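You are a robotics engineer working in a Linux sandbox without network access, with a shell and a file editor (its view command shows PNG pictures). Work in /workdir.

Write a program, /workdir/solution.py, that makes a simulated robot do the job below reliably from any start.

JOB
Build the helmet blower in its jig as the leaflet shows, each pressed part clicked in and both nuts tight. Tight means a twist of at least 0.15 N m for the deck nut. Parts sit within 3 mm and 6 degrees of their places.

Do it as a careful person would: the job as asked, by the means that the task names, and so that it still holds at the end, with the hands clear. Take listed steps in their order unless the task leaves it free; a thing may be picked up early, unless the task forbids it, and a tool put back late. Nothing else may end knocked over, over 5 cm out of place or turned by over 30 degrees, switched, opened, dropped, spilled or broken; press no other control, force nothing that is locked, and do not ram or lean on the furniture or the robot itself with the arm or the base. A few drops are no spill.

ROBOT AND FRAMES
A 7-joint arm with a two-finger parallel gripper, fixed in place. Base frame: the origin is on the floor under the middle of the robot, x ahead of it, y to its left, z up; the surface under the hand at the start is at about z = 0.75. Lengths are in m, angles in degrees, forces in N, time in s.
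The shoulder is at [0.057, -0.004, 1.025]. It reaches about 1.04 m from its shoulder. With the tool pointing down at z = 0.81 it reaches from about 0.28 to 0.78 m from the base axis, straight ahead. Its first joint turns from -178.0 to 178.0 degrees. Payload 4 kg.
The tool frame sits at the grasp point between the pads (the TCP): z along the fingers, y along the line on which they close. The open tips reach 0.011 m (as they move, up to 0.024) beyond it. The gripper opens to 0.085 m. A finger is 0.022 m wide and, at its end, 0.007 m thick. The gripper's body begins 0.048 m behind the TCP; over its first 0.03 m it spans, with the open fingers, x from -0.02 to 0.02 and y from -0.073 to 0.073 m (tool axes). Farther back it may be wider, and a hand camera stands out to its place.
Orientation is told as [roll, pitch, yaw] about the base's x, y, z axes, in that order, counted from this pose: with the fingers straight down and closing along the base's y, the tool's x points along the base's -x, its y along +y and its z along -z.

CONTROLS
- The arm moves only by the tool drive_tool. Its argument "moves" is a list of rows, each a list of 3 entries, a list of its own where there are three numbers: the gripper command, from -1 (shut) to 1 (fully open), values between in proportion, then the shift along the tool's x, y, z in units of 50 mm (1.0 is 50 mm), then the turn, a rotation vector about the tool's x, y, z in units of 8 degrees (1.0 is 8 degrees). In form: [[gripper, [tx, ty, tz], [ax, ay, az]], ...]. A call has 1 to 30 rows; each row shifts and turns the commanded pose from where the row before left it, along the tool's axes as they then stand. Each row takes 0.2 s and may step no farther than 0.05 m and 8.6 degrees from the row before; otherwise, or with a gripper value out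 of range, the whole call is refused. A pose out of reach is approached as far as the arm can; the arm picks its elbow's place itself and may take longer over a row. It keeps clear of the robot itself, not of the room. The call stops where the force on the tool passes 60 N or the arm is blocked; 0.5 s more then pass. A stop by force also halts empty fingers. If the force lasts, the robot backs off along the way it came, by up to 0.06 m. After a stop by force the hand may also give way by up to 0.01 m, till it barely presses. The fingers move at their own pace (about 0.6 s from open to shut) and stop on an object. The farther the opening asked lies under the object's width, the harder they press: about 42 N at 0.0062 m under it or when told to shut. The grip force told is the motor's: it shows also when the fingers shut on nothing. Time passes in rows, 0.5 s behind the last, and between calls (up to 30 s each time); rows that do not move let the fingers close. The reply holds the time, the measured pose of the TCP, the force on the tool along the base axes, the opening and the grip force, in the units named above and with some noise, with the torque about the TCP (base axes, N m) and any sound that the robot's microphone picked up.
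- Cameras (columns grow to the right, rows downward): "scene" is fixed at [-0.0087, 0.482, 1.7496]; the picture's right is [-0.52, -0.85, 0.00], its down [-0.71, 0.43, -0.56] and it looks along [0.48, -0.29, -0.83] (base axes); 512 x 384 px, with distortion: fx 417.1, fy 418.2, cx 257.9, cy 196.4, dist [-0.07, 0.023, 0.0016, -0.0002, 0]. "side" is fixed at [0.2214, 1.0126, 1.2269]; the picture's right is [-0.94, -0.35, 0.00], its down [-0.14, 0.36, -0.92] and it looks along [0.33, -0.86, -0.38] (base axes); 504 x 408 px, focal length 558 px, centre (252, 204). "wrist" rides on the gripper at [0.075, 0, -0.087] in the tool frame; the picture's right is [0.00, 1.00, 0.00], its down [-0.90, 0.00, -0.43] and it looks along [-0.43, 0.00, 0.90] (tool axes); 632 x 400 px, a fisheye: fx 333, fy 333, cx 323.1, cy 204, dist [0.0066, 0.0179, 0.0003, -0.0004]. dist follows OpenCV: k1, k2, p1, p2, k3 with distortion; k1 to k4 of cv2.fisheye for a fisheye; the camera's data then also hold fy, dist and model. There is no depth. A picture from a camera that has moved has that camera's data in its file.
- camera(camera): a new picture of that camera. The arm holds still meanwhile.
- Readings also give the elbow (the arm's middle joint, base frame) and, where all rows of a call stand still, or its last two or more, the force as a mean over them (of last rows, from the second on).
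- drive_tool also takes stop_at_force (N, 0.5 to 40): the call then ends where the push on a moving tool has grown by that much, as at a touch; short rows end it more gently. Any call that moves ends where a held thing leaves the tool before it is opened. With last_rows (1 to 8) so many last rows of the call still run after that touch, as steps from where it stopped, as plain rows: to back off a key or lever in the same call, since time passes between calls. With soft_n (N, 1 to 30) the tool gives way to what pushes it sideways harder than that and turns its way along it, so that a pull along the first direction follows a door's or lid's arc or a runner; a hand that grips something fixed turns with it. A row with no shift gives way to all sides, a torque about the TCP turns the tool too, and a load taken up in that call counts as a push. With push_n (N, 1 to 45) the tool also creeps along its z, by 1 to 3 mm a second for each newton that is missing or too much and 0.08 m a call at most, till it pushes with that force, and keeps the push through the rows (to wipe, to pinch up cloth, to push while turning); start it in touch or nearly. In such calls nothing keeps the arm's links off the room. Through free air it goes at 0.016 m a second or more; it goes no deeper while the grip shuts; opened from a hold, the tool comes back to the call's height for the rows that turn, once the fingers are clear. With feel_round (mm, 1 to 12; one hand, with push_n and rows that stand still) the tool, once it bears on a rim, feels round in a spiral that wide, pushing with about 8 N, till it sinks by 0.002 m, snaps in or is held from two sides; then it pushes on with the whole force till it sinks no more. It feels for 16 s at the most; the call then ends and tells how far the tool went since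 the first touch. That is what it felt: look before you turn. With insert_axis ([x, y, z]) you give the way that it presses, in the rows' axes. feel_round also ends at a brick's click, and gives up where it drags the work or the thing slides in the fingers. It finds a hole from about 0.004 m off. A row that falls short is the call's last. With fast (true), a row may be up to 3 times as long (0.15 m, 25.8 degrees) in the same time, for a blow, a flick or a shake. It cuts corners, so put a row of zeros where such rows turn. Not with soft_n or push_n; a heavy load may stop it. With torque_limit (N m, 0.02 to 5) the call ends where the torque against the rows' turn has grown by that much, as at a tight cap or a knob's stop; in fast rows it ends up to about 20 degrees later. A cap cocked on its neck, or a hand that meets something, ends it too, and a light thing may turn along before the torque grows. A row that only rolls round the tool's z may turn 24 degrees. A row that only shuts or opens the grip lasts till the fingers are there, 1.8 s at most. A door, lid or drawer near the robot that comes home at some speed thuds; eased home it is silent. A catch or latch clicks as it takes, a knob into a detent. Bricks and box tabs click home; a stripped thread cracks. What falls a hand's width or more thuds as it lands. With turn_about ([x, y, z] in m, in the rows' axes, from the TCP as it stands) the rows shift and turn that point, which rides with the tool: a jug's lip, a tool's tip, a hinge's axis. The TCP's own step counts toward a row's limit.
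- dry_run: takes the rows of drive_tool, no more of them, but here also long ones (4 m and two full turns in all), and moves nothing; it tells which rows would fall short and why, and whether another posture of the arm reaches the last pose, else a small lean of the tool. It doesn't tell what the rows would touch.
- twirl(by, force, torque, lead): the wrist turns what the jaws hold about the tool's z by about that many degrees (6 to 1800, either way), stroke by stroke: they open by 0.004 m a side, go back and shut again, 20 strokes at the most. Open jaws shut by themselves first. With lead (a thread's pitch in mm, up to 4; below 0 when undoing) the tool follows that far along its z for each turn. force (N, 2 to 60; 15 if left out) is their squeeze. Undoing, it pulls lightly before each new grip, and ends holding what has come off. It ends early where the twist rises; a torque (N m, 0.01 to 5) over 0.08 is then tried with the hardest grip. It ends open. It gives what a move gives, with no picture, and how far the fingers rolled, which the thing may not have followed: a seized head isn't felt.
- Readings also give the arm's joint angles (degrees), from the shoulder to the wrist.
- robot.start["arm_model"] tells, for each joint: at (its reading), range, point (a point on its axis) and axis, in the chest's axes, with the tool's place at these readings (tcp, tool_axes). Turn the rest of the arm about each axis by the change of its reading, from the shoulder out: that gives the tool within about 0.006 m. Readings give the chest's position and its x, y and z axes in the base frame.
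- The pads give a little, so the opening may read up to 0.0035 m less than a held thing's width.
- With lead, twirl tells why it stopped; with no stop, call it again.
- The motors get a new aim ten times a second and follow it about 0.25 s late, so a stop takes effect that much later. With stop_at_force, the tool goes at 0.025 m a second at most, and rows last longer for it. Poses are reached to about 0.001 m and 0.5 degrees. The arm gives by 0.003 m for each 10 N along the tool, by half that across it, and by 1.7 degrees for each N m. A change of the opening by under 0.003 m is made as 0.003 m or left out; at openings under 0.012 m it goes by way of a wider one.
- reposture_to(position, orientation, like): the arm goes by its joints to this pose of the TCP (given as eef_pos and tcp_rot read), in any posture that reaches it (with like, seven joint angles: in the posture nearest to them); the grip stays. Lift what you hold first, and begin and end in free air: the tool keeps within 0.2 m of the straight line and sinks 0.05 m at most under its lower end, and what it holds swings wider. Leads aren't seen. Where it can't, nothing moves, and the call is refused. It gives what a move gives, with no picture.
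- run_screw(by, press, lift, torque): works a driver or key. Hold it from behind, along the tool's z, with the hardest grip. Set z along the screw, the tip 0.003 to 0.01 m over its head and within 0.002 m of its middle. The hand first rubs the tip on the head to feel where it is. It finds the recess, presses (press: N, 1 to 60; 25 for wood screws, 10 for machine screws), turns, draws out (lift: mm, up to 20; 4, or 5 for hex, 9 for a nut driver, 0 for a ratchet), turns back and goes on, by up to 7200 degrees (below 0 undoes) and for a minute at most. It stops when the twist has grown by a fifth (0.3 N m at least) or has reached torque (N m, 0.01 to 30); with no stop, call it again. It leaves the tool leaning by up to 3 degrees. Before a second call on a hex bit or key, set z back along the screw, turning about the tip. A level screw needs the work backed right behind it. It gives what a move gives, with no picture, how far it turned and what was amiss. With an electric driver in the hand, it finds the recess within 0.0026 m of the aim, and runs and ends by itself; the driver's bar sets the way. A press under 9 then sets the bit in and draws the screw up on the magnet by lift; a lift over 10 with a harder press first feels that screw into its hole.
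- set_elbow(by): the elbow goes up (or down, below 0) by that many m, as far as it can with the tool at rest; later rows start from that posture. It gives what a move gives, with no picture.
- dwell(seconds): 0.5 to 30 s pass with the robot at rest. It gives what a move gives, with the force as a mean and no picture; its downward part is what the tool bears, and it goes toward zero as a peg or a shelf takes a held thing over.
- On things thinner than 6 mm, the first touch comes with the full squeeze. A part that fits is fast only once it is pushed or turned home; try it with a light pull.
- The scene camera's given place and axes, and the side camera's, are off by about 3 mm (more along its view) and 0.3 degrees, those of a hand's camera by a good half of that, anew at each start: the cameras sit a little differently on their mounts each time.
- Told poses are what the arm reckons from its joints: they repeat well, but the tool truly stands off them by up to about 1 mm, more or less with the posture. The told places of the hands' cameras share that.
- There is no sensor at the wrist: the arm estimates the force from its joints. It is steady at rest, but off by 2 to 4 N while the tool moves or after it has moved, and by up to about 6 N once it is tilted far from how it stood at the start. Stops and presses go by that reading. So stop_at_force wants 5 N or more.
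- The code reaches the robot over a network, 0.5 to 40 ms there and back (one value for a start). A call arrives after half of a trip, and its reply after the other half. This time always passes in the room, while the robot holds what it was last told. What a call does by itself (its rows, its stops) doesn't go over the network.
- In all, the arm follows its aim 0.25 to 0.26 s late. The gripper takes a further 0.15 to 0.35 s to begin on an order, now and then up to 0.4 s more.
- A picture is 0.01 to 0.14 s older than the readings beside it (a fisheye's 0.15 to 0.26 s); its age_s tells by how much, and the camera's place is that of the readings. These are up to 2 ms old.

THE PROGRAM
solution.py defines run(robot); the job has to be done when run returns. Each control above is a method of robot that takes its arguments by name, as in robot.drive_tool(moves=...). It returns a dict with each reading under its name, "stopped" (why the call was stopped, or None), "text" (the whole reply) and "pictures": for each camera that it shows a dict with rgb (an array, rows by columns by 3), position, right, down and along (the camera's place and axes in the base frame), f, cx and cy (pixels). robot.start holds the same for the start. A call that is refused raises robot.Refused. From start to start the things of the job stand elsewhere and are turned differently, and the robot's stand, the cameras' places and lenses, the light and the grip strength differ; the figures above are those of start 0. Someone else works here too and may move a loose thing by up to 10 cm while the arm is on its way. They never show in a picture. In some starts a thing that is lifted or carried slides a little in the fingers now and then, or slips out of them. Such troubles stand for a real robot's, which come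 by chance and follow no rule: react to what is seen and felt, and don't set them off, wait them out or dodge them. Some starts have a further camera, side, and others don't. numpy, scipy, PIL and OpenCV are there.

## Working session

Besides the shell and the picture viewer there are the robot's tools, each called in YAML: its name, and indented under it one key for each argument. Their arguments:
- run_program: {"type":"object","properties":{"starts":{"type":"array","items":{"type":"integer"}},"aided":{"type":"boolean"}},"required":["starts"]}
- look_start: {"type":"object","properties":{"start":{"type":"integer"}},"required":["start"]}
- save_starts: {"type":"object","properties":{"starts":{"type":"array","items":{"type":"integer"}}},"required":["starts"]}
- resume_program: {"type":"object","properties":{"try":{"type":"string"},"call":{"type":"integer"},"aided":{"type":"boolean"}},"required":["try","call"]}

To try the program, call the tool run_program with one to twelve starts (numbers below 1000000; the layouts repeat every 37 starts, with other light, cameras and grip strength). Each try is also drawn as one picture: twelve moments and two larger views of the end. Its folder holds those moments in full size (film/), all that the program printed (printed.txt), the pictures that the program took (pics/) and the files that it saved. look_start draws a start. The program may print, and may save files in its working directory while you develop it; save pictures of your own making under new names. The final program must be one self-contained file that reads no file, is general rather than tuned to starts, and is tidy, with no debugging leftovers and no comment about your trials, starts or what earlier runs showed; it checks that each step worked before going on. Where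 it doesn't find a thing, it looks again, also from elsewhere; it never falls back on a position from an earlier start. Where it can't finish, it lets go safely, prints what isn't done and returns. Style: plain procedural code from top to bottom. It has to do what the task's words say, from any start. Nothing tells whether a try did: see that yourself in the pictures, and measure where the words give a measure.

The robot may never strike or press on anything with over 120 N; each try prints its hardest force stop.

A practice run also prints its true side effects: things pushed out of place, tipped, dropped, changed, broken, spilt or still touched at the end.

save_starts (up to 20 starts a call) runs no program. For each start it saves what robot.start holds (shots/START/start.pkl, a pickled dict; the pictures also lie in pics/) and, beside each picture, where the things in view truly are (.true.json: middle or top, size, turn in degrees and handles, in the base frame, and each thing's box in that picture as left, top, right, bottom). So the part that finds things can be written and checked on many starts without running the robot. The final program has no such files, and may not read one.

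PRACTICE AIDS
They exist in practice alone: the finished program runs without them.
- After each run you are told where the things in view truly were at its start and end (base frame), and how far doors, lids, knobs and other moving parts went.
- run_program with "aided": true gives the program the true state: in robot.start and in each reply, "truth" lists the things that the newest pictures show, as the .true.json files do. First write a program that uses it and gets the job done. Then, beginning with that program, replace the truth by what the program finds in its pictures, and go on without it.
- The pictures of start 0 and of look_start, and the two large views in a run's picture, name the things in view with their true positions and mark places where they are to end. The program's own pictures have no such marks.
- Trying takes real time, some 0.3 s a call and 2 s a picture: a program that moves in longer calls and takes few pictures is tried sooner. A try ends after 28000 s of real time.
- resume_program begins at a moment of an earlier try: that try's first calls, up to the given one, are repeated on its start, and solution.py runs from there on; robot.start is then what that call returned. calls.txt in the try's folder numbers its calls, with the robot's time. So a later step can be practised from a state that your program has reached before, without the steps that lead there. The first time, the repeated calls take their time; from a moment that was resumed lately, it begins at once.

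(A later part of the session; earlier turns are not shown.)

run_program:
  starts: [105,107,108,109,110,85,86,87,88,91,92,94]
  aided: true

```text
start 105: the program ran to its end; ended at 1706 s after 853 calls; force stops 0; side effects: none; picture: runs/014_start105/film.png
truly, at the start (base frame, m): air filter middle [0.316, -0.549, 0.78], turned -135.0 degrees; air filter middle [0.284, -0.581, 0.78], turned -135.0 degrees; blower deck middle [0.498, -0.253, 0.785], turned 20.0 degrees; heater ring middle [0.242, -0.624, 0.771], turned -135.0 degrees; fan motor middle [0.252, -0.519, 0.771], turned 39.0 degrees; fan middle [0.201, -0.548, 0.767], turned -135.0 degrees; thermal cutout middle [0.119, -0.588, 0.763], turned 47.0 degrees; timer middle [0.083, -0.643, 0.766], turned 144.0 degrees; deck nut middle [0.707, -0.137, 0.762], turned -102.0 degrees; deck nut middle [0.657, -0.057, 0.756], turned -119.0 degrees; air duct middle [0.185, -0.68, 0.801], turned -135.0 degrees; nozzle guard middle [0.125, -0.74, 0.774], turned -135.0 degrees; timer wheel middle [0.044, -0.715, 0.761], turned -24.0 degrees; liner prop middle [0.626, -0.194, 0.798], turned -135.0 degrees; liner prop middle [0.661, -0.23, 0.798], turned -135.0 degrees; liner prop middle [0.665, -0.155, 0.798], turned -135.0 degrees
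truly, at the end (base frame, m): air filter middle [0.316, -0.55, 0.78], turned -135.0 degrees; air filter middle [0.284, -0.581, 0.78], turned -135.0 degrees; blower deck middle [0.383, -0.426, 0.803], turned -135.0 degrees; heater ring middle [0.383, -0.425, 0.833], turned -131.0 degrees; fan motor middle [0.248, -0.518, 0.771], turned 136.0 degrees; fan middle [0.201, -0.548, 0.767], turned -135.0 degrees; thermal cutout middle [0.119, -0.588, 0.763], turned 47.0 degrees; timer middle [0.083, -0.643, 0.766], turned 144.0 degrees; deck nut middle [0.419, -0.389, 0.83], turned -127.0 degrees; deck nut middle [0.346, -0.463, 0.83], turned 138.0 degrees; air duct middle [0.383, -0.425, 0.864], turned 142.0 degrees; nozzle guard middle [0.383, -0.425, 0.921], turned -67.0 degrees; timer wheel middle [0.052, -0.519, 0.757], turned -45.0 degrees; liner prop middle [0.367, -0.509, 0.861], turned 87.0 degrees; liner prop middle [0.661, -0.23, 0.798], turned -135.0 degrees; liner prop middle [0.465, -0.409, 0.861], turned -14.0 degrees

start 107: the program ran to its end; ended at 1183 s after 581 calls; force stops 0; side effects: none; picture: runs/014_start107/film.png
truly, at the start (base frame, m): air filter middle [0.387, -0.479, 0.78], turned -135.0 degrees; air filter middle [0.355, -0.51, 0.78], turned -135.0 degrees; blower deck middle [0.555, -0.201, 0.785], turned 134.0 degrees; heater ring middle [0.313, -0.553, 0.771], turned -135.0 degrees; fan motor middle [0.323, -0.422, 0.777], turned -135.0 degrees; fan middle [0.272, -0.478, 0.767], turned -135.0 degrees; thermal cutout middle [0.454, -0.487, 0.761], turned 110.0 degrees; timer middle [0.058, -0.484, 0.76], turned -1.0 degrees; deck nut middle [0.771, -0.063, 0.762], turned -91.0 degrees; deck nut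 middle [0.721, -0.013, 0.762], turned 153.0 degrees; air duct middle [0.256, -0.609, 0.801], turned -135.0 degrees; nozzle guard middle [0.183, -0.667, 0.774], turned -129.0 degrees; timer wheel middle [0.136, -0.54, 0.757], turned 146.0 degrees; liner prop middle [0.697, -0.124, 0.798], turned -135.0 degrees; liner prop middle [0.732, -0.159, 0.798], turned -135.0 degrees; liner prop middle [0.735, -0.085, 0.798], turned -135.0 degrees
truly, at the end (base frame, m): air filter middle [0.403, -0.405, 0.784], turned 45.0 degrees; air filter middle [0.504, -0.305, 0.784], turned 45.0 degrees; blower deck middle [0.454, -0.355, 0.803], turned -135.0 degrees; heater ring middle [0.313, -0.553, 0.771], turned -135.0 degrees; fan motor middle [0.454, -0.355, 0.781], turned -62.0 degrees; fan middle [0.454, -0.355, 0.802], turned -126.0 degrees; timer middle [0.402, -0.345, 0.794], turned 45.0 degrees; deck nut middle [0.772, -0.063, 0.762], turned -91.0 degrees; deck nut middle [0.721, -0.013, 0.762], turned 153.0 degrees; air duct middle [0.256, -0.61, 0.801], turned -135.0 degrees; nozzle guard middle [0.183, -0.668, 0.774], turned -129.0 degrees; timer wheel middle [0.136, -0.54, 0.757], turned 146.0 degrees; liner prop middle [0.697, -0.124, 0.798], turned -135.0 degrees; liner prop middle [0.732, -0.159, 0.798], turned -135.0 degrees; liner prop middle [0.735, -0.085, 0.798], turned -135.0 degrees; liner prop middle [0.771, -0.12, 0.798], turned -135.0 degrees

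start 108: the program ran to its end; ended at 819 s after 418 calls; force stops 0; side effects: none; picture: runs/014_start108/film.png
truly, at the start (base frame, m): air filter middle [0.236, -0.625, 0.78], turned -46.0 degrees; air filter middle [0.355, -0.581, 0.78], turned -135.0 degrees; blower deck middle [0.566, -0.197, 0.785], turned 140.0 degrees; heater ring middle [0.313, -0.624, 0.771], turned -135.0 degrees; fan motor middle [0.323, -0.493, 0.777], turned -135.0 degrees; fan middle [0.272, -0.548, 0.767], turned -135.0 degrees; thermal cutout middle [0.221, -0.595, 0.77], turned -135.0 degrees; timer middle [0.083, -0.703, 0.763], turned 27.0 degrees; deck nut middle [0.619, -0.319, 0.762], turned -79.0 degrees; deck nut middle [0.588, -0.399, 0.762], turned -8.0 degrees; air duct middle [0.256, -0.68, 0.801], turned -135.0 degrees; nozzle guard middle [0.172, -0.787, 0.772], turned -127.0 degrees; timer wheel middle [0.062, -0.607, 0.757], turned 81.0 degrees; liner prop middle [0.697, -0.194, 0.798], turned -135.0 degrees; liner prop middle [0.732, -0.23, 0.798], turned -135.0 degrees; liner prop middle [0.735, -0.155, 0.798], turned -135.0 degrees
truly, at the end (base frame, m): air filter middle [0.404, -0.476, 0.784], turned 45.0 degrees; air filter middle [0.355, -0.581, 0.78], turned -135.0 degrees; blower deck middle [0.566, -0.197, 0.785], turned 140.0 degrees; heater ring middle [0.313, -0.624, 0.771], turned -135.0 degrees; fan motor middle [0.454, -0.425, 0.781], turned 49.0 degrees; fan middle [0.454, -0.426, 0.802], turned -104.0 degrees; thermal cutout middle [0.473, -0.389, 0.767], turned 150.0 degrees; timer middle [0.402, -0.415, 0.794], turned 46.0 degrees; deck nut middle [0.619, -0.319, 0.762], turned -79.0 degrees; deck nut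 middle [0.588, -0.399, 0.762], turned -8.0 degrees; air duct middle [0.256, -0.68, 0.801], turned -135.0 degrees; nozzle guard middle [0.172, -0.787, 0.772], turned -127.0 degrees; timer wheel middle [0.062, -0.607, 0.757], turned 81.0 degrees; liner prop middle [0.697, -0.194, 0.798], turned -135.0 degrees; liner prop middle [0.732, -0.23, 0.798], turned -135.0 degrees; liner prop middle [0.735, -0.155, 0.798], turned -135.0 degrees

start 109: the program ran to its end; ended at 1302 s after 649 calls; force stops 0; side effects: none; picture: runs/014_start109/film.png
truly, at the start (base frame, m): air filter middle [0.477, -0.199, 0.78], turned 91.0 degrees; air filter middle [0.562, -0.21, 0.78], turned -90.0 degrees; blower deck middle [0.498, 0.17, 0.785], turned 25.0 degrees; heater ring middle [0.562, -0.27, 0.771], turned -90.0 degrees; fan motor middle [0.484, -0.145, 0.771], turned -4.0 degrees; fan middle [0.48, -0.246, 0.767], turned -90.0 degrees; thermal cutout middle [0.475, -0.358, 0.763], turned 8.0 degrees; timer middle [0.532, -0.405, 0.766], turned 177.0 degrees; deck nut middle [0.429, 0.026, 0.759], turned 173.0 degrees; deck nut middle [0.566, 0.423, 0.756], turned -59.0 degrees; air duct middle [0.562, -0.35, 0.801], turned -90.0 degrees; nozzle guard middle [0.56, -0.477, 0.773], turned 71.0 degrees; timer wheel middle [0.434, -0.474, 0.761], turned 174.0 degrees; liner prop middle [0.53, 0.305, 0.798], turned -90.0 degrees; liner prop middle [0.58, 0.305, 0.798], turned -90.0 degrees; liner prop middle [0.53, 0.36, 0.798], turned -90.0 degrees
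truly, at the end (base frame, m): air filter middle [0.522, -0.1, 0.784], turned 90.0 degrees; air filter middle [0.523, 0.041, 0.784], turned -90.0 degrees; blower deck middle [0.521, -0.028, 0.803], turned -90.0 degrees; heater ring middle [0.562, -0.27, 0.771], turned -90.0 degrees; fan motor middle [0.522, -0.029, 0.781], turned -5.0 degrees; fan middle [0.522, -0.03, 0.802], turned -83.0 degrees; thermal cutout middle [0.478, 0.001, 0.774], turned -90.0 degrees; timer middle [0.478, -0.059, 0.794], turned -90.0 degrees; deck nut middle [0.429, 0.026, 0.759], turned 173.0 degrees; deck nut middle [0.566, 0.423, 0.756], turned -59.0 degrees; air duct middle [0.562, -0.35, 0.801], turned -90.0 degrees; nozzle guard middle [0.56, -0.477, 0.773], turned 71.0 degrees; timer wheel middle [0.434, -0.475, 0.761], turned 173.0 degrees; liner prop middle [0.53, 0.305, 0.798], turned -90.0 degrees; liner prop middle [0.58, 0.305, 0.798], turned -90.0 degrees; liner prop middle [0.53, 0.36, 0.798], turned -90.0 degrees

start 110: the program ran to its end; ended at 948 s after 422 calls; force stops 0; side effects: blower duct on the floor; picture: runs/014_start110/film.png
truly, at the start (base frame, m): air filter middle [0.476, -0.184, 0.78], turned 92.0 degrees; air filter middle [0.562, -0.26, 0.78], turned -90.0 degrees; blower deck middle [0.502, 0.112, 0.785], turned -157.0 degrees; heater ring middle [0.562, -0.32, 0.771], turned -90.0 degrees; fan motor middle [0.488, -0.235, 0.771], turned 77.0 degrees; fan middle [0.467, -0.302, 0.767], turned 68.0 degrees; thermal cutout middle [0.477, -0.365, 0.77], turned -90.0 degrees; timer middle [0.469, -0.515, 0.766], turned -103.0 degrees; deck nut middle [0.479, 0.342, 0.762], turned 175.0 degrees; deck nut middle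 [0.437, 0.366, 0.76], turned 50.0 degrees; air duct middle [0.562, -0.4, 0.801], turned -90.0 degrees; nozzle guard middle [0.562, -0.485, 0.774], turned -90.0 degrees; timer wheel middle [0.443, -0.461, 0.763], turned -175.0 degrees; liner prop middle [0.53, 0.255, 0.798], turned -90.0 degrees; liner prop middle [0.58, 0.255, 0.798], turned -90.0 degrees; liner prop middle [0.53, 0.31, 0.798], turned -90.0 degrees
truly, at the end (base frame, m): air filter middle [0.292, -0.56, 0.774], turned 120.0 degrees; air filter middle [0.352, -0.261, 0.774], turned -140.0 degrees; blower deck middle [0.522, -0.08, 0.803], turned -90.0 degrees; heater ring middle [0.571, -0.187, 0.776], turned -98.0 degrees; fan motor middle [0.292, -0.32, 0.771], turned -121.0 degrees; fan middle [0.467, -0.3, 0.767], turned 68.0 degrees; thermal cutout middle [0.477, -0.365, 0.77], turned -90.0 degrees; timer middle [0.469, -0.515, 0.766], turned -103.0 degrees; deck nut middle [0.479, 0.342, 0.762], turned 175.0 degrees; deck nut middle [0.437, 0.366, 0.76], turned 50.0 degrees; air duct middle [1.061, 0.39, 0.028], turned 161.0 degrees; nozzle guard middle [0.562, -0.485, 0.774], turned -90.0 degrees; timer wheel middle [0.352, -0.44, 0.757], turned -27.0 degrees; liner prop middle [0.53, 0.255, 0.798], turned -90.0 degrees; liner prop middle [0.58, 0.255, 0.798], turned -90.0 degrees; liner prop middle [0.53, 0.31, 0.798], turned -90.0 degrees
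 1438, in seats
    return [(0.0, seat_of(part) @ turn("z", yaw)) for yaw in np.arange(0, 360, step)]
                  ~~~~~~~^^^^^^
  File "solution.py", line 1433, in seat_of
    return named(part.host).T @ part.seat
           ~~~~~~~~~~~~~~~~~~~^~~~~~~~~~~
ValueError: matmul: Input operand 0 does not have enough dimensions (has 0, gufunc core with signature (n?,k),(k,m?)->(n?,m?) requires 1)

start 85: the program ran to its end; ended at 1645 s after 782 calls; force stops 0; side effects: none; picture: runs/014_start85/film.png
truly, at the start (base frame, m): air filter middle [0.544, -0.197, 0.78], turned 88.0 degrees; air filter middle [0.562, -0.26, 0.78], turned -90.0 degrees; blower deck middle [0.522, 0.133, 0.785], turned -90.0 degrees; heater ring middle [0.562, -0.32, 0.771], turned -90.0 degrees; fan motor middle [0.481, -0.209, 0.771], turned 7.0 degrees; fan middle [0.48, -0.296, 0.767], turned -90.0 degrees; thermal cutout middle [0.477, -0.365, 0.77], turned -90.0 degrees; timer middle [0.461, -0.463, 0.766], turned 25.0 degrees; deck nut middle [0.427, 0.255, 0.756], turned 179.0 degrees; deck nut middle [0.471, 0.357, 0.762], turned 14.0 degrees; air duct middle [0.534, -0.389, 0.784], turned 173.0 degrees; nozzle guard middle [0.521, -0.478, 0.774], turned -179.0 degrees; timer wheel middle [0.462, -0.515, 0.763], turned -123.0 degrees; liner prop middle [0.53, 0.255, 0.798], turned -90.0 degrees; liner prop middle [0.58, 0.255, 0.798], turned -90.0 degrees; liner prop middle [0.53, 0.31, 0.798], turned -90.0 degrees
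truly, at the end (base frame, m): air filter middle [0.523, -0.151, 0.784], turned 90.0 degrees; air filter middle [0.521, -0.009, 0.784], turned -89.0 degrees; blower deck middle [0.522, -0.081, 0.803], turned -90.0 degrees; heater ring middle [0.562, -0.32, 0.771], turned -90.0 degrees; fan motor middle [0.522, -0.08, 0.781], turned -174.0 degrees; fan middle [0.522, -0.081, 0.802], turned -138.0 degrees; thermal cutout middle [0.478, -0.051, 0.774], turned -89.0 degrees; timer middle [0.478, -0.111, 0.795], turned 90.0 degrees; deck nut middle [0.427, 0.255, 0.756], turned 179.0 degrees; deck nut middle [0.471, 0.357, 0.762], turned 14.0 degrees; air duct middle [0.534, -0.385, 0.785], turned 92.0 degrees; nozzle guard middle [0.521, -0.478, 0.774], turned -179.0 degrees; timer wheel middle [0.462, -0.515, 0.763], turned -123.0 degrees; liner prop middle [0.53, 0.255, 0.798], turned -90.0 degrees; liner prop middle [0.58, 0.255, 0.798], turned -90.0 degrees; liner prop middle [0.53, 0.31, 0.798], turned -90.0 degrees

start 86: the program ran to its end; ended at 1965 s after 867 calls; force stops 0; side effects: none; picture: runs/014_start86/film.png
truly, at the start (base frame, m): air filter middle [0.352, -0.585, 0.78], turned -135.0 degrees; air filter middle [0.32, -0.617, 0.78], turned -135.0 degrees; blower deck middle [0.549, -0.314, 0.785], turned 58.0 degrees; heater ring middle [0.277, -0.659, 0.771], turned -135.0 degrees; fan motor middle [0.274, -0.516, 0.771], turned -42.0 degrees; fan middle [0.237, -0.584, 0.767], turned -135.0 degrees; thermal cutout middle [0.185, -0.631, 0.77], turned -135.0 degrees; timer middle [0.147, -0.67, 0.79], turned -135.0 degrees; deck nut middle [0.635, -0.202, 0.762], turned 118.0 degrees; deck nut middle [0.696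, -0.124, 0.762], turned 19.0 degrees; air duct middle [0.221, -0.716, 0.801], turned -135.0 degrees; nozzle guard middle [0.128, -0.812, 0.772], turned 35.0 degrees; timer wheel middle [0.165, -0.749, 0.763], turned -4.0 degrees; liner prop middle [0.661, -0.23, 0.798], turned -135.0 degrees; liner prop middle [0.697, -0.265, 0.798], turned -135.0 degrees; liner prop middle [0.7, -0.191, 0.798], turned -135.0 degrees
truly, at the end (base frame, m): air filter middle [0.352, -0.585, 0.78], turned -135.0 degrees; air filter middle [0.32, -0.617, 0.78], turned -135.0 degrees; blower deck middle [0.419, -0.461, 0.803], turned -135.0 degrees; heater ring middle [0.419, -0.461, 0.833], turned -58.0 degrees; fan motor middle [0.272, -0.518, 0.771], turned -132.0 degrees; fan middle [0.237, -0.584, 0.767], turned -135.0 degrees; thermal cutout middle [0.185, -0.631, 0.77], turned -135.0 degrees; timer middle [0.147, -0.67, 0.79], turned -135.0 degrees; deck nut middle [0.383, -0.498, 0.83], turned 67.0 degrees; deck nut middle [0.696, -0.124, 0.762], turned 19.0 degrees; air duct middle [0.419, -0.461, 0.863], turned -19.0 degrees; nozzle guard middle [0.419, -0.461, 0.918], turned 120.0 degrees; timer wheel middle [0.233, -0.658, 0.767], turned 172.0 degrees; liner prop middle [0.403, -0.543, 0.861], turned 119.0 degrees; liner prop middle [0.697, -0.265, 0.798], turned -135.0 degrees; liner prop middle [0.7, -0.191, 0.798], turned -135.0 degrees

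start 87: the program ran to its end; ended at 240 s after 121 calls; force stops 0; side effects: none; picture: runs/014_start87/film.png
truly, at the start (base frame, m): air filter middle [0.316, -0.549, 0.78], turned -135.0 degrees; air filter middle [0.284, -0.581, 0.78], turned -135.0 degrees; blower deck middle [0.472, -0.225, 0.785], turned 7.0 degrees; heater ring middle [0.242, -0.624, 0.771], turned -135.0 degrees; fan motor middle [0.253, -0.493, 0.777], turned -135.0 degrees; fan middle [0.201, -0.548, 0.767], turned -135.0 degrees; thermal cutout middle [0.16, -0.574, 0.763], turned -50.0 degrees; timer middle [0.071, -0.605, 0.763], turned 128.0 degrees; deck nut middle [0.574, -0.099, 0.756], turned -55.0 degrees; deck nut middle [0.647, -0.077, 0.762], turned 126.0 degrees; air duct middle [0.185, -0.68, 0.801], turned -135.0 degrees; nozzle guard middle [0.088, -0.76, 0.773], turned -129.0 degrees; timer wheel middle [0.097, -0.671, 0.763], turned 6.0 degrees; liner prop middle [0.626, -0.194, 0.798], turned -135.0 degrees; liner prop middle [0.661, -0.23, 0.798], turned -135.0 degrees; liner prop middle [0.665, -0.155, 0.798], turned -135.0 degrees
truly, at the end (base frame, m): air filter middle [0.316, -0.549, 0.78], turned -135.0 degrees; air filter middle [0.284, -0.581, 0.78], turned -135.0 degrees; blower deck middle [0.472, -0.225, 0.785], turned 7.0 degrees; heater ring middle [0.242, -0.624, 0.771], turned -135.0 degrees; fan motor middle [-0.066, -0.172, 0.061], turned -2.0 degrees; fan middle [0.201, -0.548, 0.767], turned -135.0 degrees; thermal cutout middle [0.16, -0.574, 0.763], turned -50.0 degrees; timer middle [0.071, -0.605, 0.763], turned 128.0 degrees; deck nut middle [0.574, -0.099, 0.756], turned -55.0 degrees; deck nut middle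 [0.647, -0.077, 0.762], turned 126.0 degrees; air duct middle [0.185, -0.68, 0.801], turned -135.0 degrees; nozzle guard middle [0.088, -0.76, 0.773], turned -129.0 degrees; timer wheel middle [0.097, -0.671, 0.763], turned 6.0 degrees; liner prop middle [0.626, -0.194, 0.798], turned -135.0 degrees; liner prop middle [0.661, -0.23, 0.798], turned -135.0 degrees; liner prop middle [0.665, -0.155, 0.798], turned -135.0 degrees

start 88: the program ran to its end; ended at 1074 s after 535 calls; force stops 0; side effects: none; picture: runs/014_start88/film.png
truly, at the start (base frame, m): air filter middle [0.562, -0.065, 0.78], turned -90.0 degrees; air filter middle [0.562, -0.11, 0.78], turned -90.0 degrees; blower deck middle [0.522, 0.283, 0.785], turned -90.0 degrees; heater ring middle [0.562, -0.17, 0.771], turned -90.0 degrees; fan motor middle [0.477, -0.07, 0.777], turned -90.0 degrees; fan middle [0.459, -0.126, 0.767], turned -179.0 degrees; thermal cutout middle [0.456, -0.23, 0.763], turned 116.0 degrees; timer middle [0.492, -0.35, 0.766], turned -173.0 degrees; deck nut middle [0.451, 0.521, 0.759], turned -60.0 degrees; deck nut middle [0.427, 0.351, 0.756], turned 162.0 degrees; air duct middle [0.562, -0.25, 0.801], turned -90.0 degrees; nozzle guard middle [0.562, -0.335, 0.774], turned -90.0 degrees; timer wheel middle [0.444, -0.318, 0.763], turned 138.0 degrees; liner prop middle [0.53, 0.405, 0.798], turned -90.0 degrees; liner prop middle [0.58, 0.405, 0.798], turned -90.0 degrees; liner prop middle [0.53, 0.46, 0.798], turned -90.0 degrees
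truly, at the end (base frame, m): air filter middle [0.523, -0.001, 0.784], turned -90.0 degrees; air filter middle [0.523, 0.142, 0.784], turned 90.0 degrees; blower deck middle [0.522, 0.07, 0.803], turned -90.0 degrees; heater ring middle [0.562, -0.17, 0.771], turned -90.0 degrees; fan motor middle [0.523, 0.07, 0.781], turned 24.0 degrees; fan middle [0.522, 0.07, 0.802], turned -149.0 degrees; thermal cutout middle [0.479, 0.1, 0.774], turned 90.0 degrees; timer middle [0.479, 0.04, 0.794], turned -90.0 degrees; deck nut middle [0.451, 0.521, 0.759], turned -61.0 degrees; deck nut middle [0.427, 0.351, 0.756], turned 162.0 degrees; air duct middle [0.562, -0.25, 0.801], turned -90.0 degrees; nozzle guard middle [0.562, -0.335, 0.774], turned -90.0 degrees; timer wheel middle [0.444, -0.318, 0.763], turned 138.0 degrees; liner prop middle [0.53, 0.405, 0.798], turned -90.0 degrees; liner prop middle [0.58, 0.405, 0.798], turned -90.0 degrees; liner prop middle [0.53, 0.46, 0.798], turned -90.0 degrees

start 91: the program ran to its end; ended at 1523 s after 760 calls; force stops 0; side effects: none; picture: runs/014_start91/film.png
truly, at the start (base frame, m): air filter middle [0.316, -0.62, 0.78], turned -135.0 degrees; air filter middle [0.284, -0.652, 0.78], turned -135.0 degrees; blower deck middle [0.511, -0.361, 0.785], turned 137.0 degrees; heater ring middle [0.242, -0.694, 0.771], turned -135.0 degrees; fan motor middle [0.253, -0.564, 0.777], turned -135.0 degrees; fan middle [0.21, -0.608, 0.767], turned 117.0 degrees; thermal cutout middle [0.171, -0.649, 0.763], turned 137.0 degrees; timer middle [0.034, -0.733, 0.767], turned -11.0 degrees; deck nut middle [0.599, -0.149, 0.759], turned 147.0 degrees; deck nut middle [0.668, -0.169,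 0.762], turned 50.0 degrees; air duct middle [0.185, -0.751, 0.801], turned -135.0 degrees; nozzle guard middle [0.125, -0.811, 0.774], turned -135.0 degrees; timer wheel middle [0.131, -0.711, 0.763], turned -75.0 degrees; liner prop middle [0.626, -0.265, 0.798], turned -135.0 degrees; liner prop middle [0.661, -0.3, 0.798], turned -135.0 degrees; liner prop middle [0.665, -0.226, 0.798], turned -135.0 degrees
truly, at the end (base frame, m): air filter middle [0.317, -0.62, 0.78], turned -135.0 degrees; air filter middle [0.284, -0.652, 0.78], turned -135.0 degrees; blower deck middle [0.383, -0.496, 0.803], turned -135.0 degrees; heater ring middle [0.382, -0.497, 0.833], turned -58.0 degrees; fan motor middle [0.253, -0.564, 0.777], turned -135.0 degrees; fan middle [0.21, -0.608, 0.767], turned 117.0 degrees; thermal cutout middle [0.171, -0.649, 0.763], turned 137.0 degrees; timer middle [0.034, -0.732, 0.767], turned -11.0 degrees; deck nut middle [0.42, -0.459, 0.83], turned 21.0 degrees; deck nut middle [0.668, -0.169, 0.762], turned 50.0 degrees; air duct middle [0.383, -0.496, 0.863], turned -90.0 degrees; nozzle guard middle [0.382, -0.496, 0.918], turned -15.0 degrees; timer wheel middle [0.136, -0.502, 0.757], turned -87.0 degrees; liner prop middle [0.367, -0.579, 0.861], turned 170.0 degrees; liner prop middle [0.661, -0.3, 0.798], turned -135.0 degrees; liner prop middle [0.465, -0.48, 0.861], turned -175.0 degrees

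start 92: the program ran to its end; ended at 934 s after 472 calls; force stops 0; side effects: none; picture: runs/014_start92/film.png
truly, at the start (base frame, m): air filter middle [0.562, -0.215, 0.78], turned -90.0 degrees; air filter middle [0.562, -0.26, 0.78], turned -90.0 degrees; blower deck middle [0.445, 0.135, 0.785], turned -11.0 degrees; heater ring middle [0.562, -0.32, 0.771], turned -90.0 degrees; fan motor middle [0.477, -0.22, 0.777], turned -90.0 degrees; fan middle [0.459, -0.297, 0.767], turned 175.0 degrees; thermal cutout middle [0.496, -0.357, 0.763], turned -138.0 degrees; timer middle [0.423, -0.523, 0.762], turned -40.0 degrees; deck nut middle [0.486, 0.276, 0.762], turned 8.0 degrees; deck nut middle [0.442, 0.293, 0.762], turned 113.0 degrees; air duct middle [0.562, -0.4, 0.801], turned -90.0 degrees; nozzle guard middle [0.551, -0.53, 0.773], turned 34.0 degrees; timer wheel middle [0.481, -0.503, 0.763], turned 126.0 degrees; liner prop middle [0.53, 0.255, 0.798], turned -90.0 degrees; liner prop middle [0.58, 0.255, 0.798], turned -90.0 degrees; liner prop middle [0.53, 0.31, 0.798], turned -90.0 degrees
truly, at the end (base frame, m): air filter middle [0.562, -0.215, 0.78], turned -90.0 degrees; air filter middle [0.562, -0.26, 0.78], turned -90.0 degrees; blower deck middle [0.521, -0.081, 0.803], turned -90.0 degrees; heater ring middle [0.521, -0.082, 0.833], turned -93.0 degrees; fan motor middle [0.477, -0.22, 0.777], turned -90.0 degrees; fan middle [0.459, -0.297, 0.767], turned 175.0 degrees; thermal cutout middle [0.496, -0.357, 0.763], turned -138.0 degrees; timer middle [0.423, -0.523, 0.762], turned -40.0 degrees; deck nut middle [0.486, 0.276, 0.762], turned 8.0 degrees; deck nut middle [0.521, -0.132, 0.83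], turned -22.0 degrees; air duct middle [0.566, -0.399, 0.801], turned -87.0 degrees; nozzle guard middle [0.29, -0.56, 0.768], turned 59.0 degrees; timer wheel middle [0.35, -0.44, 0.757], turned -133.0 degrees; liner prop middle [0.53, 0.255, 0.798], turned -90.0 degrees; liner prop middle [0.58, 0.255, 0.798], turned -90.0 degrees; liner prop middle [0.53, 0.31, 0.798], turned -90.0 degrees
 1438, in seats
    return [(0.0, seat_of(part) @ turn("z", yaw)) for yaw in np.arange(0, 360, step)]
                  ~~~~~~~^^^^^^
  File "solution.py", line 1433, in seat_of
    return named(part.host).T @ part.seat
           ~~~~~~~~~~~~~~~~~~~^~~~~~~~~~~
ValueError: matmul: Input operand 0 does not have enough dimensions (has 0, gufunc core with signature (n?,k),(k,m?)->(n?,m?) requires 1)

start 94: the program ran to its end; ended at 997 s after 478 calls; force stops 0; side effects: none; picture: runs/014_start94/film.png
truly, at the start (base frame, m): air filter middle [0.562, -0.065, 0.78], turned -90.0 degrees; air filter middle [0.562, -0.11, 0.78], turned -90.0 degrees; blower deck middle [0.522, 0.283, 0.785], turned -90.0 degrees; heater ring middle [0.585, -0.172, 0.771], turned -54.0 degrees; fan motor middle [0.49, -0.048, 0.771], turned 75.0 degrees; fan middle [0.464, -0.151, 0.767], turned -75.0 degrees; thermal cutout middle [0.477, -0.215, 0.77], turned -90.0 degrees; timer middle [0.436, -0.051, 0.766], turned -71.0 degrees; deck nut middle [0.564, 0.507, 0.762], turned -87.0 degrees; deck nut middle [0.451, 0.443, 0.762], turned 35.0 degrees; air duct middle [0.562, -0.25, 0.801], turned -90.0 degrees; nozzle guard middle [0.548, -0.342, 0.774], turned -137.0 degrees; timer wheel middle [0.47, -0.286, 0.763], turned 146.0 degrees; liner prop middle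 [0.53, 0.405, 0.798], turned -90.0 degrees; liner prop middle [0.58, 0.405, 0.798], turned -90.0 degrees; liner prop middle [0.53, 0.46, 0.798], turned -90.0 degrees
truly, at the end (base frame, m): air filter middle [0.523, -0.001, 0.784], turned -90.0 degrees; air filter middle [0.562, -0.11, 0.78], turned -90.0 degrees; blower deck middle [0.522, 0.283, 0.785], turned -90.0 degrees; heater ring middle [0.585, -0.172, 0.771], turned -54.0 degrees; fan motor middle [0.522, 0.07, 0.781], turned -164.0 degrees; fan middle [0.522, 0.07, 0.802], turned 87.0 degrees; thermal cutout middle [0.494, 0.075, 0.777], turned -111.0 degrees; timer middle [0.478, 0.039, 0.794], turned 91.0 degrees; deck nut middle [0.564, 0.507, 0.762], turned -87.0 degrees; deck nut middle [0.451, 0.443, 0.762], turned 35.0 degrees; air duct middle [0.562, -0.25, 0.801], turned -90.0 degrees; nozzle guard middle [0.548, -0.342, 0.774], turned -137.0 degrees; timer wheel middle [0.47, -0.286, 0.763], turned 146.0 degrees; liner prop middle [0.53, 0.405, 0.798], turned -90.0 degrees; liner prop middle [0.58, 0.405, 0.798], turned -90.0 degrees; liner prop middle [0.53, 0.46, 0.798], turned -90.0 degrees
```

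```bash
cd /workdir; ls; wc -l src/*; ls tries 2>/dev/null | tail -30; cat dev/lg.sh; cat dev/lr.sh
```

```text
dev
pics
runs
shots
solution.py
src
src_011
src_012
start0
tmp
  195 src/10_geometry.py
  132 src/20_models.py
  169 src/30_arm.py
  209 src/40_vision.py
   58 src/45_search.py
  242 src/47_detect.py
  119 src/48_fallen.py
   84 src/50_travel.py
   93 src/60_survey.py
  217 src/65_plan.py
  234 src/70_handle.py
  145 src/75_fit.py
  139 src/90_job.py
 2036 total
#!/bin/bash
# lg.sh run pattern
egrep "$2" /workdir/runs/$1/log.txt | sed "s/'chest position[^']*',\? \?//; s/'chest axes[^']*',\? \?//; s/np.float64//g; s/; the commanded pose is now the measured one//; s/it sank and bears again, or is held from two sides/SANK/; s/the tool went since the first touch/went/" | cut -c1-${3:-260}
#!/bin/bash
# lr.sh run c0 c1 [width] : log lines between two calls, compact
awk -v a=$2 -v b=$3 '{n=substr($1,2)+0} n>=a && n<=b' /workdir/runs/$1/log.txt | egrep -v " miss | measure | revisit | PRINT | find " | sed -E 's/ [0-9]+s [0-9]+r\]/]/; s/np.float64//g' | cut -c1-${4:-170}
```

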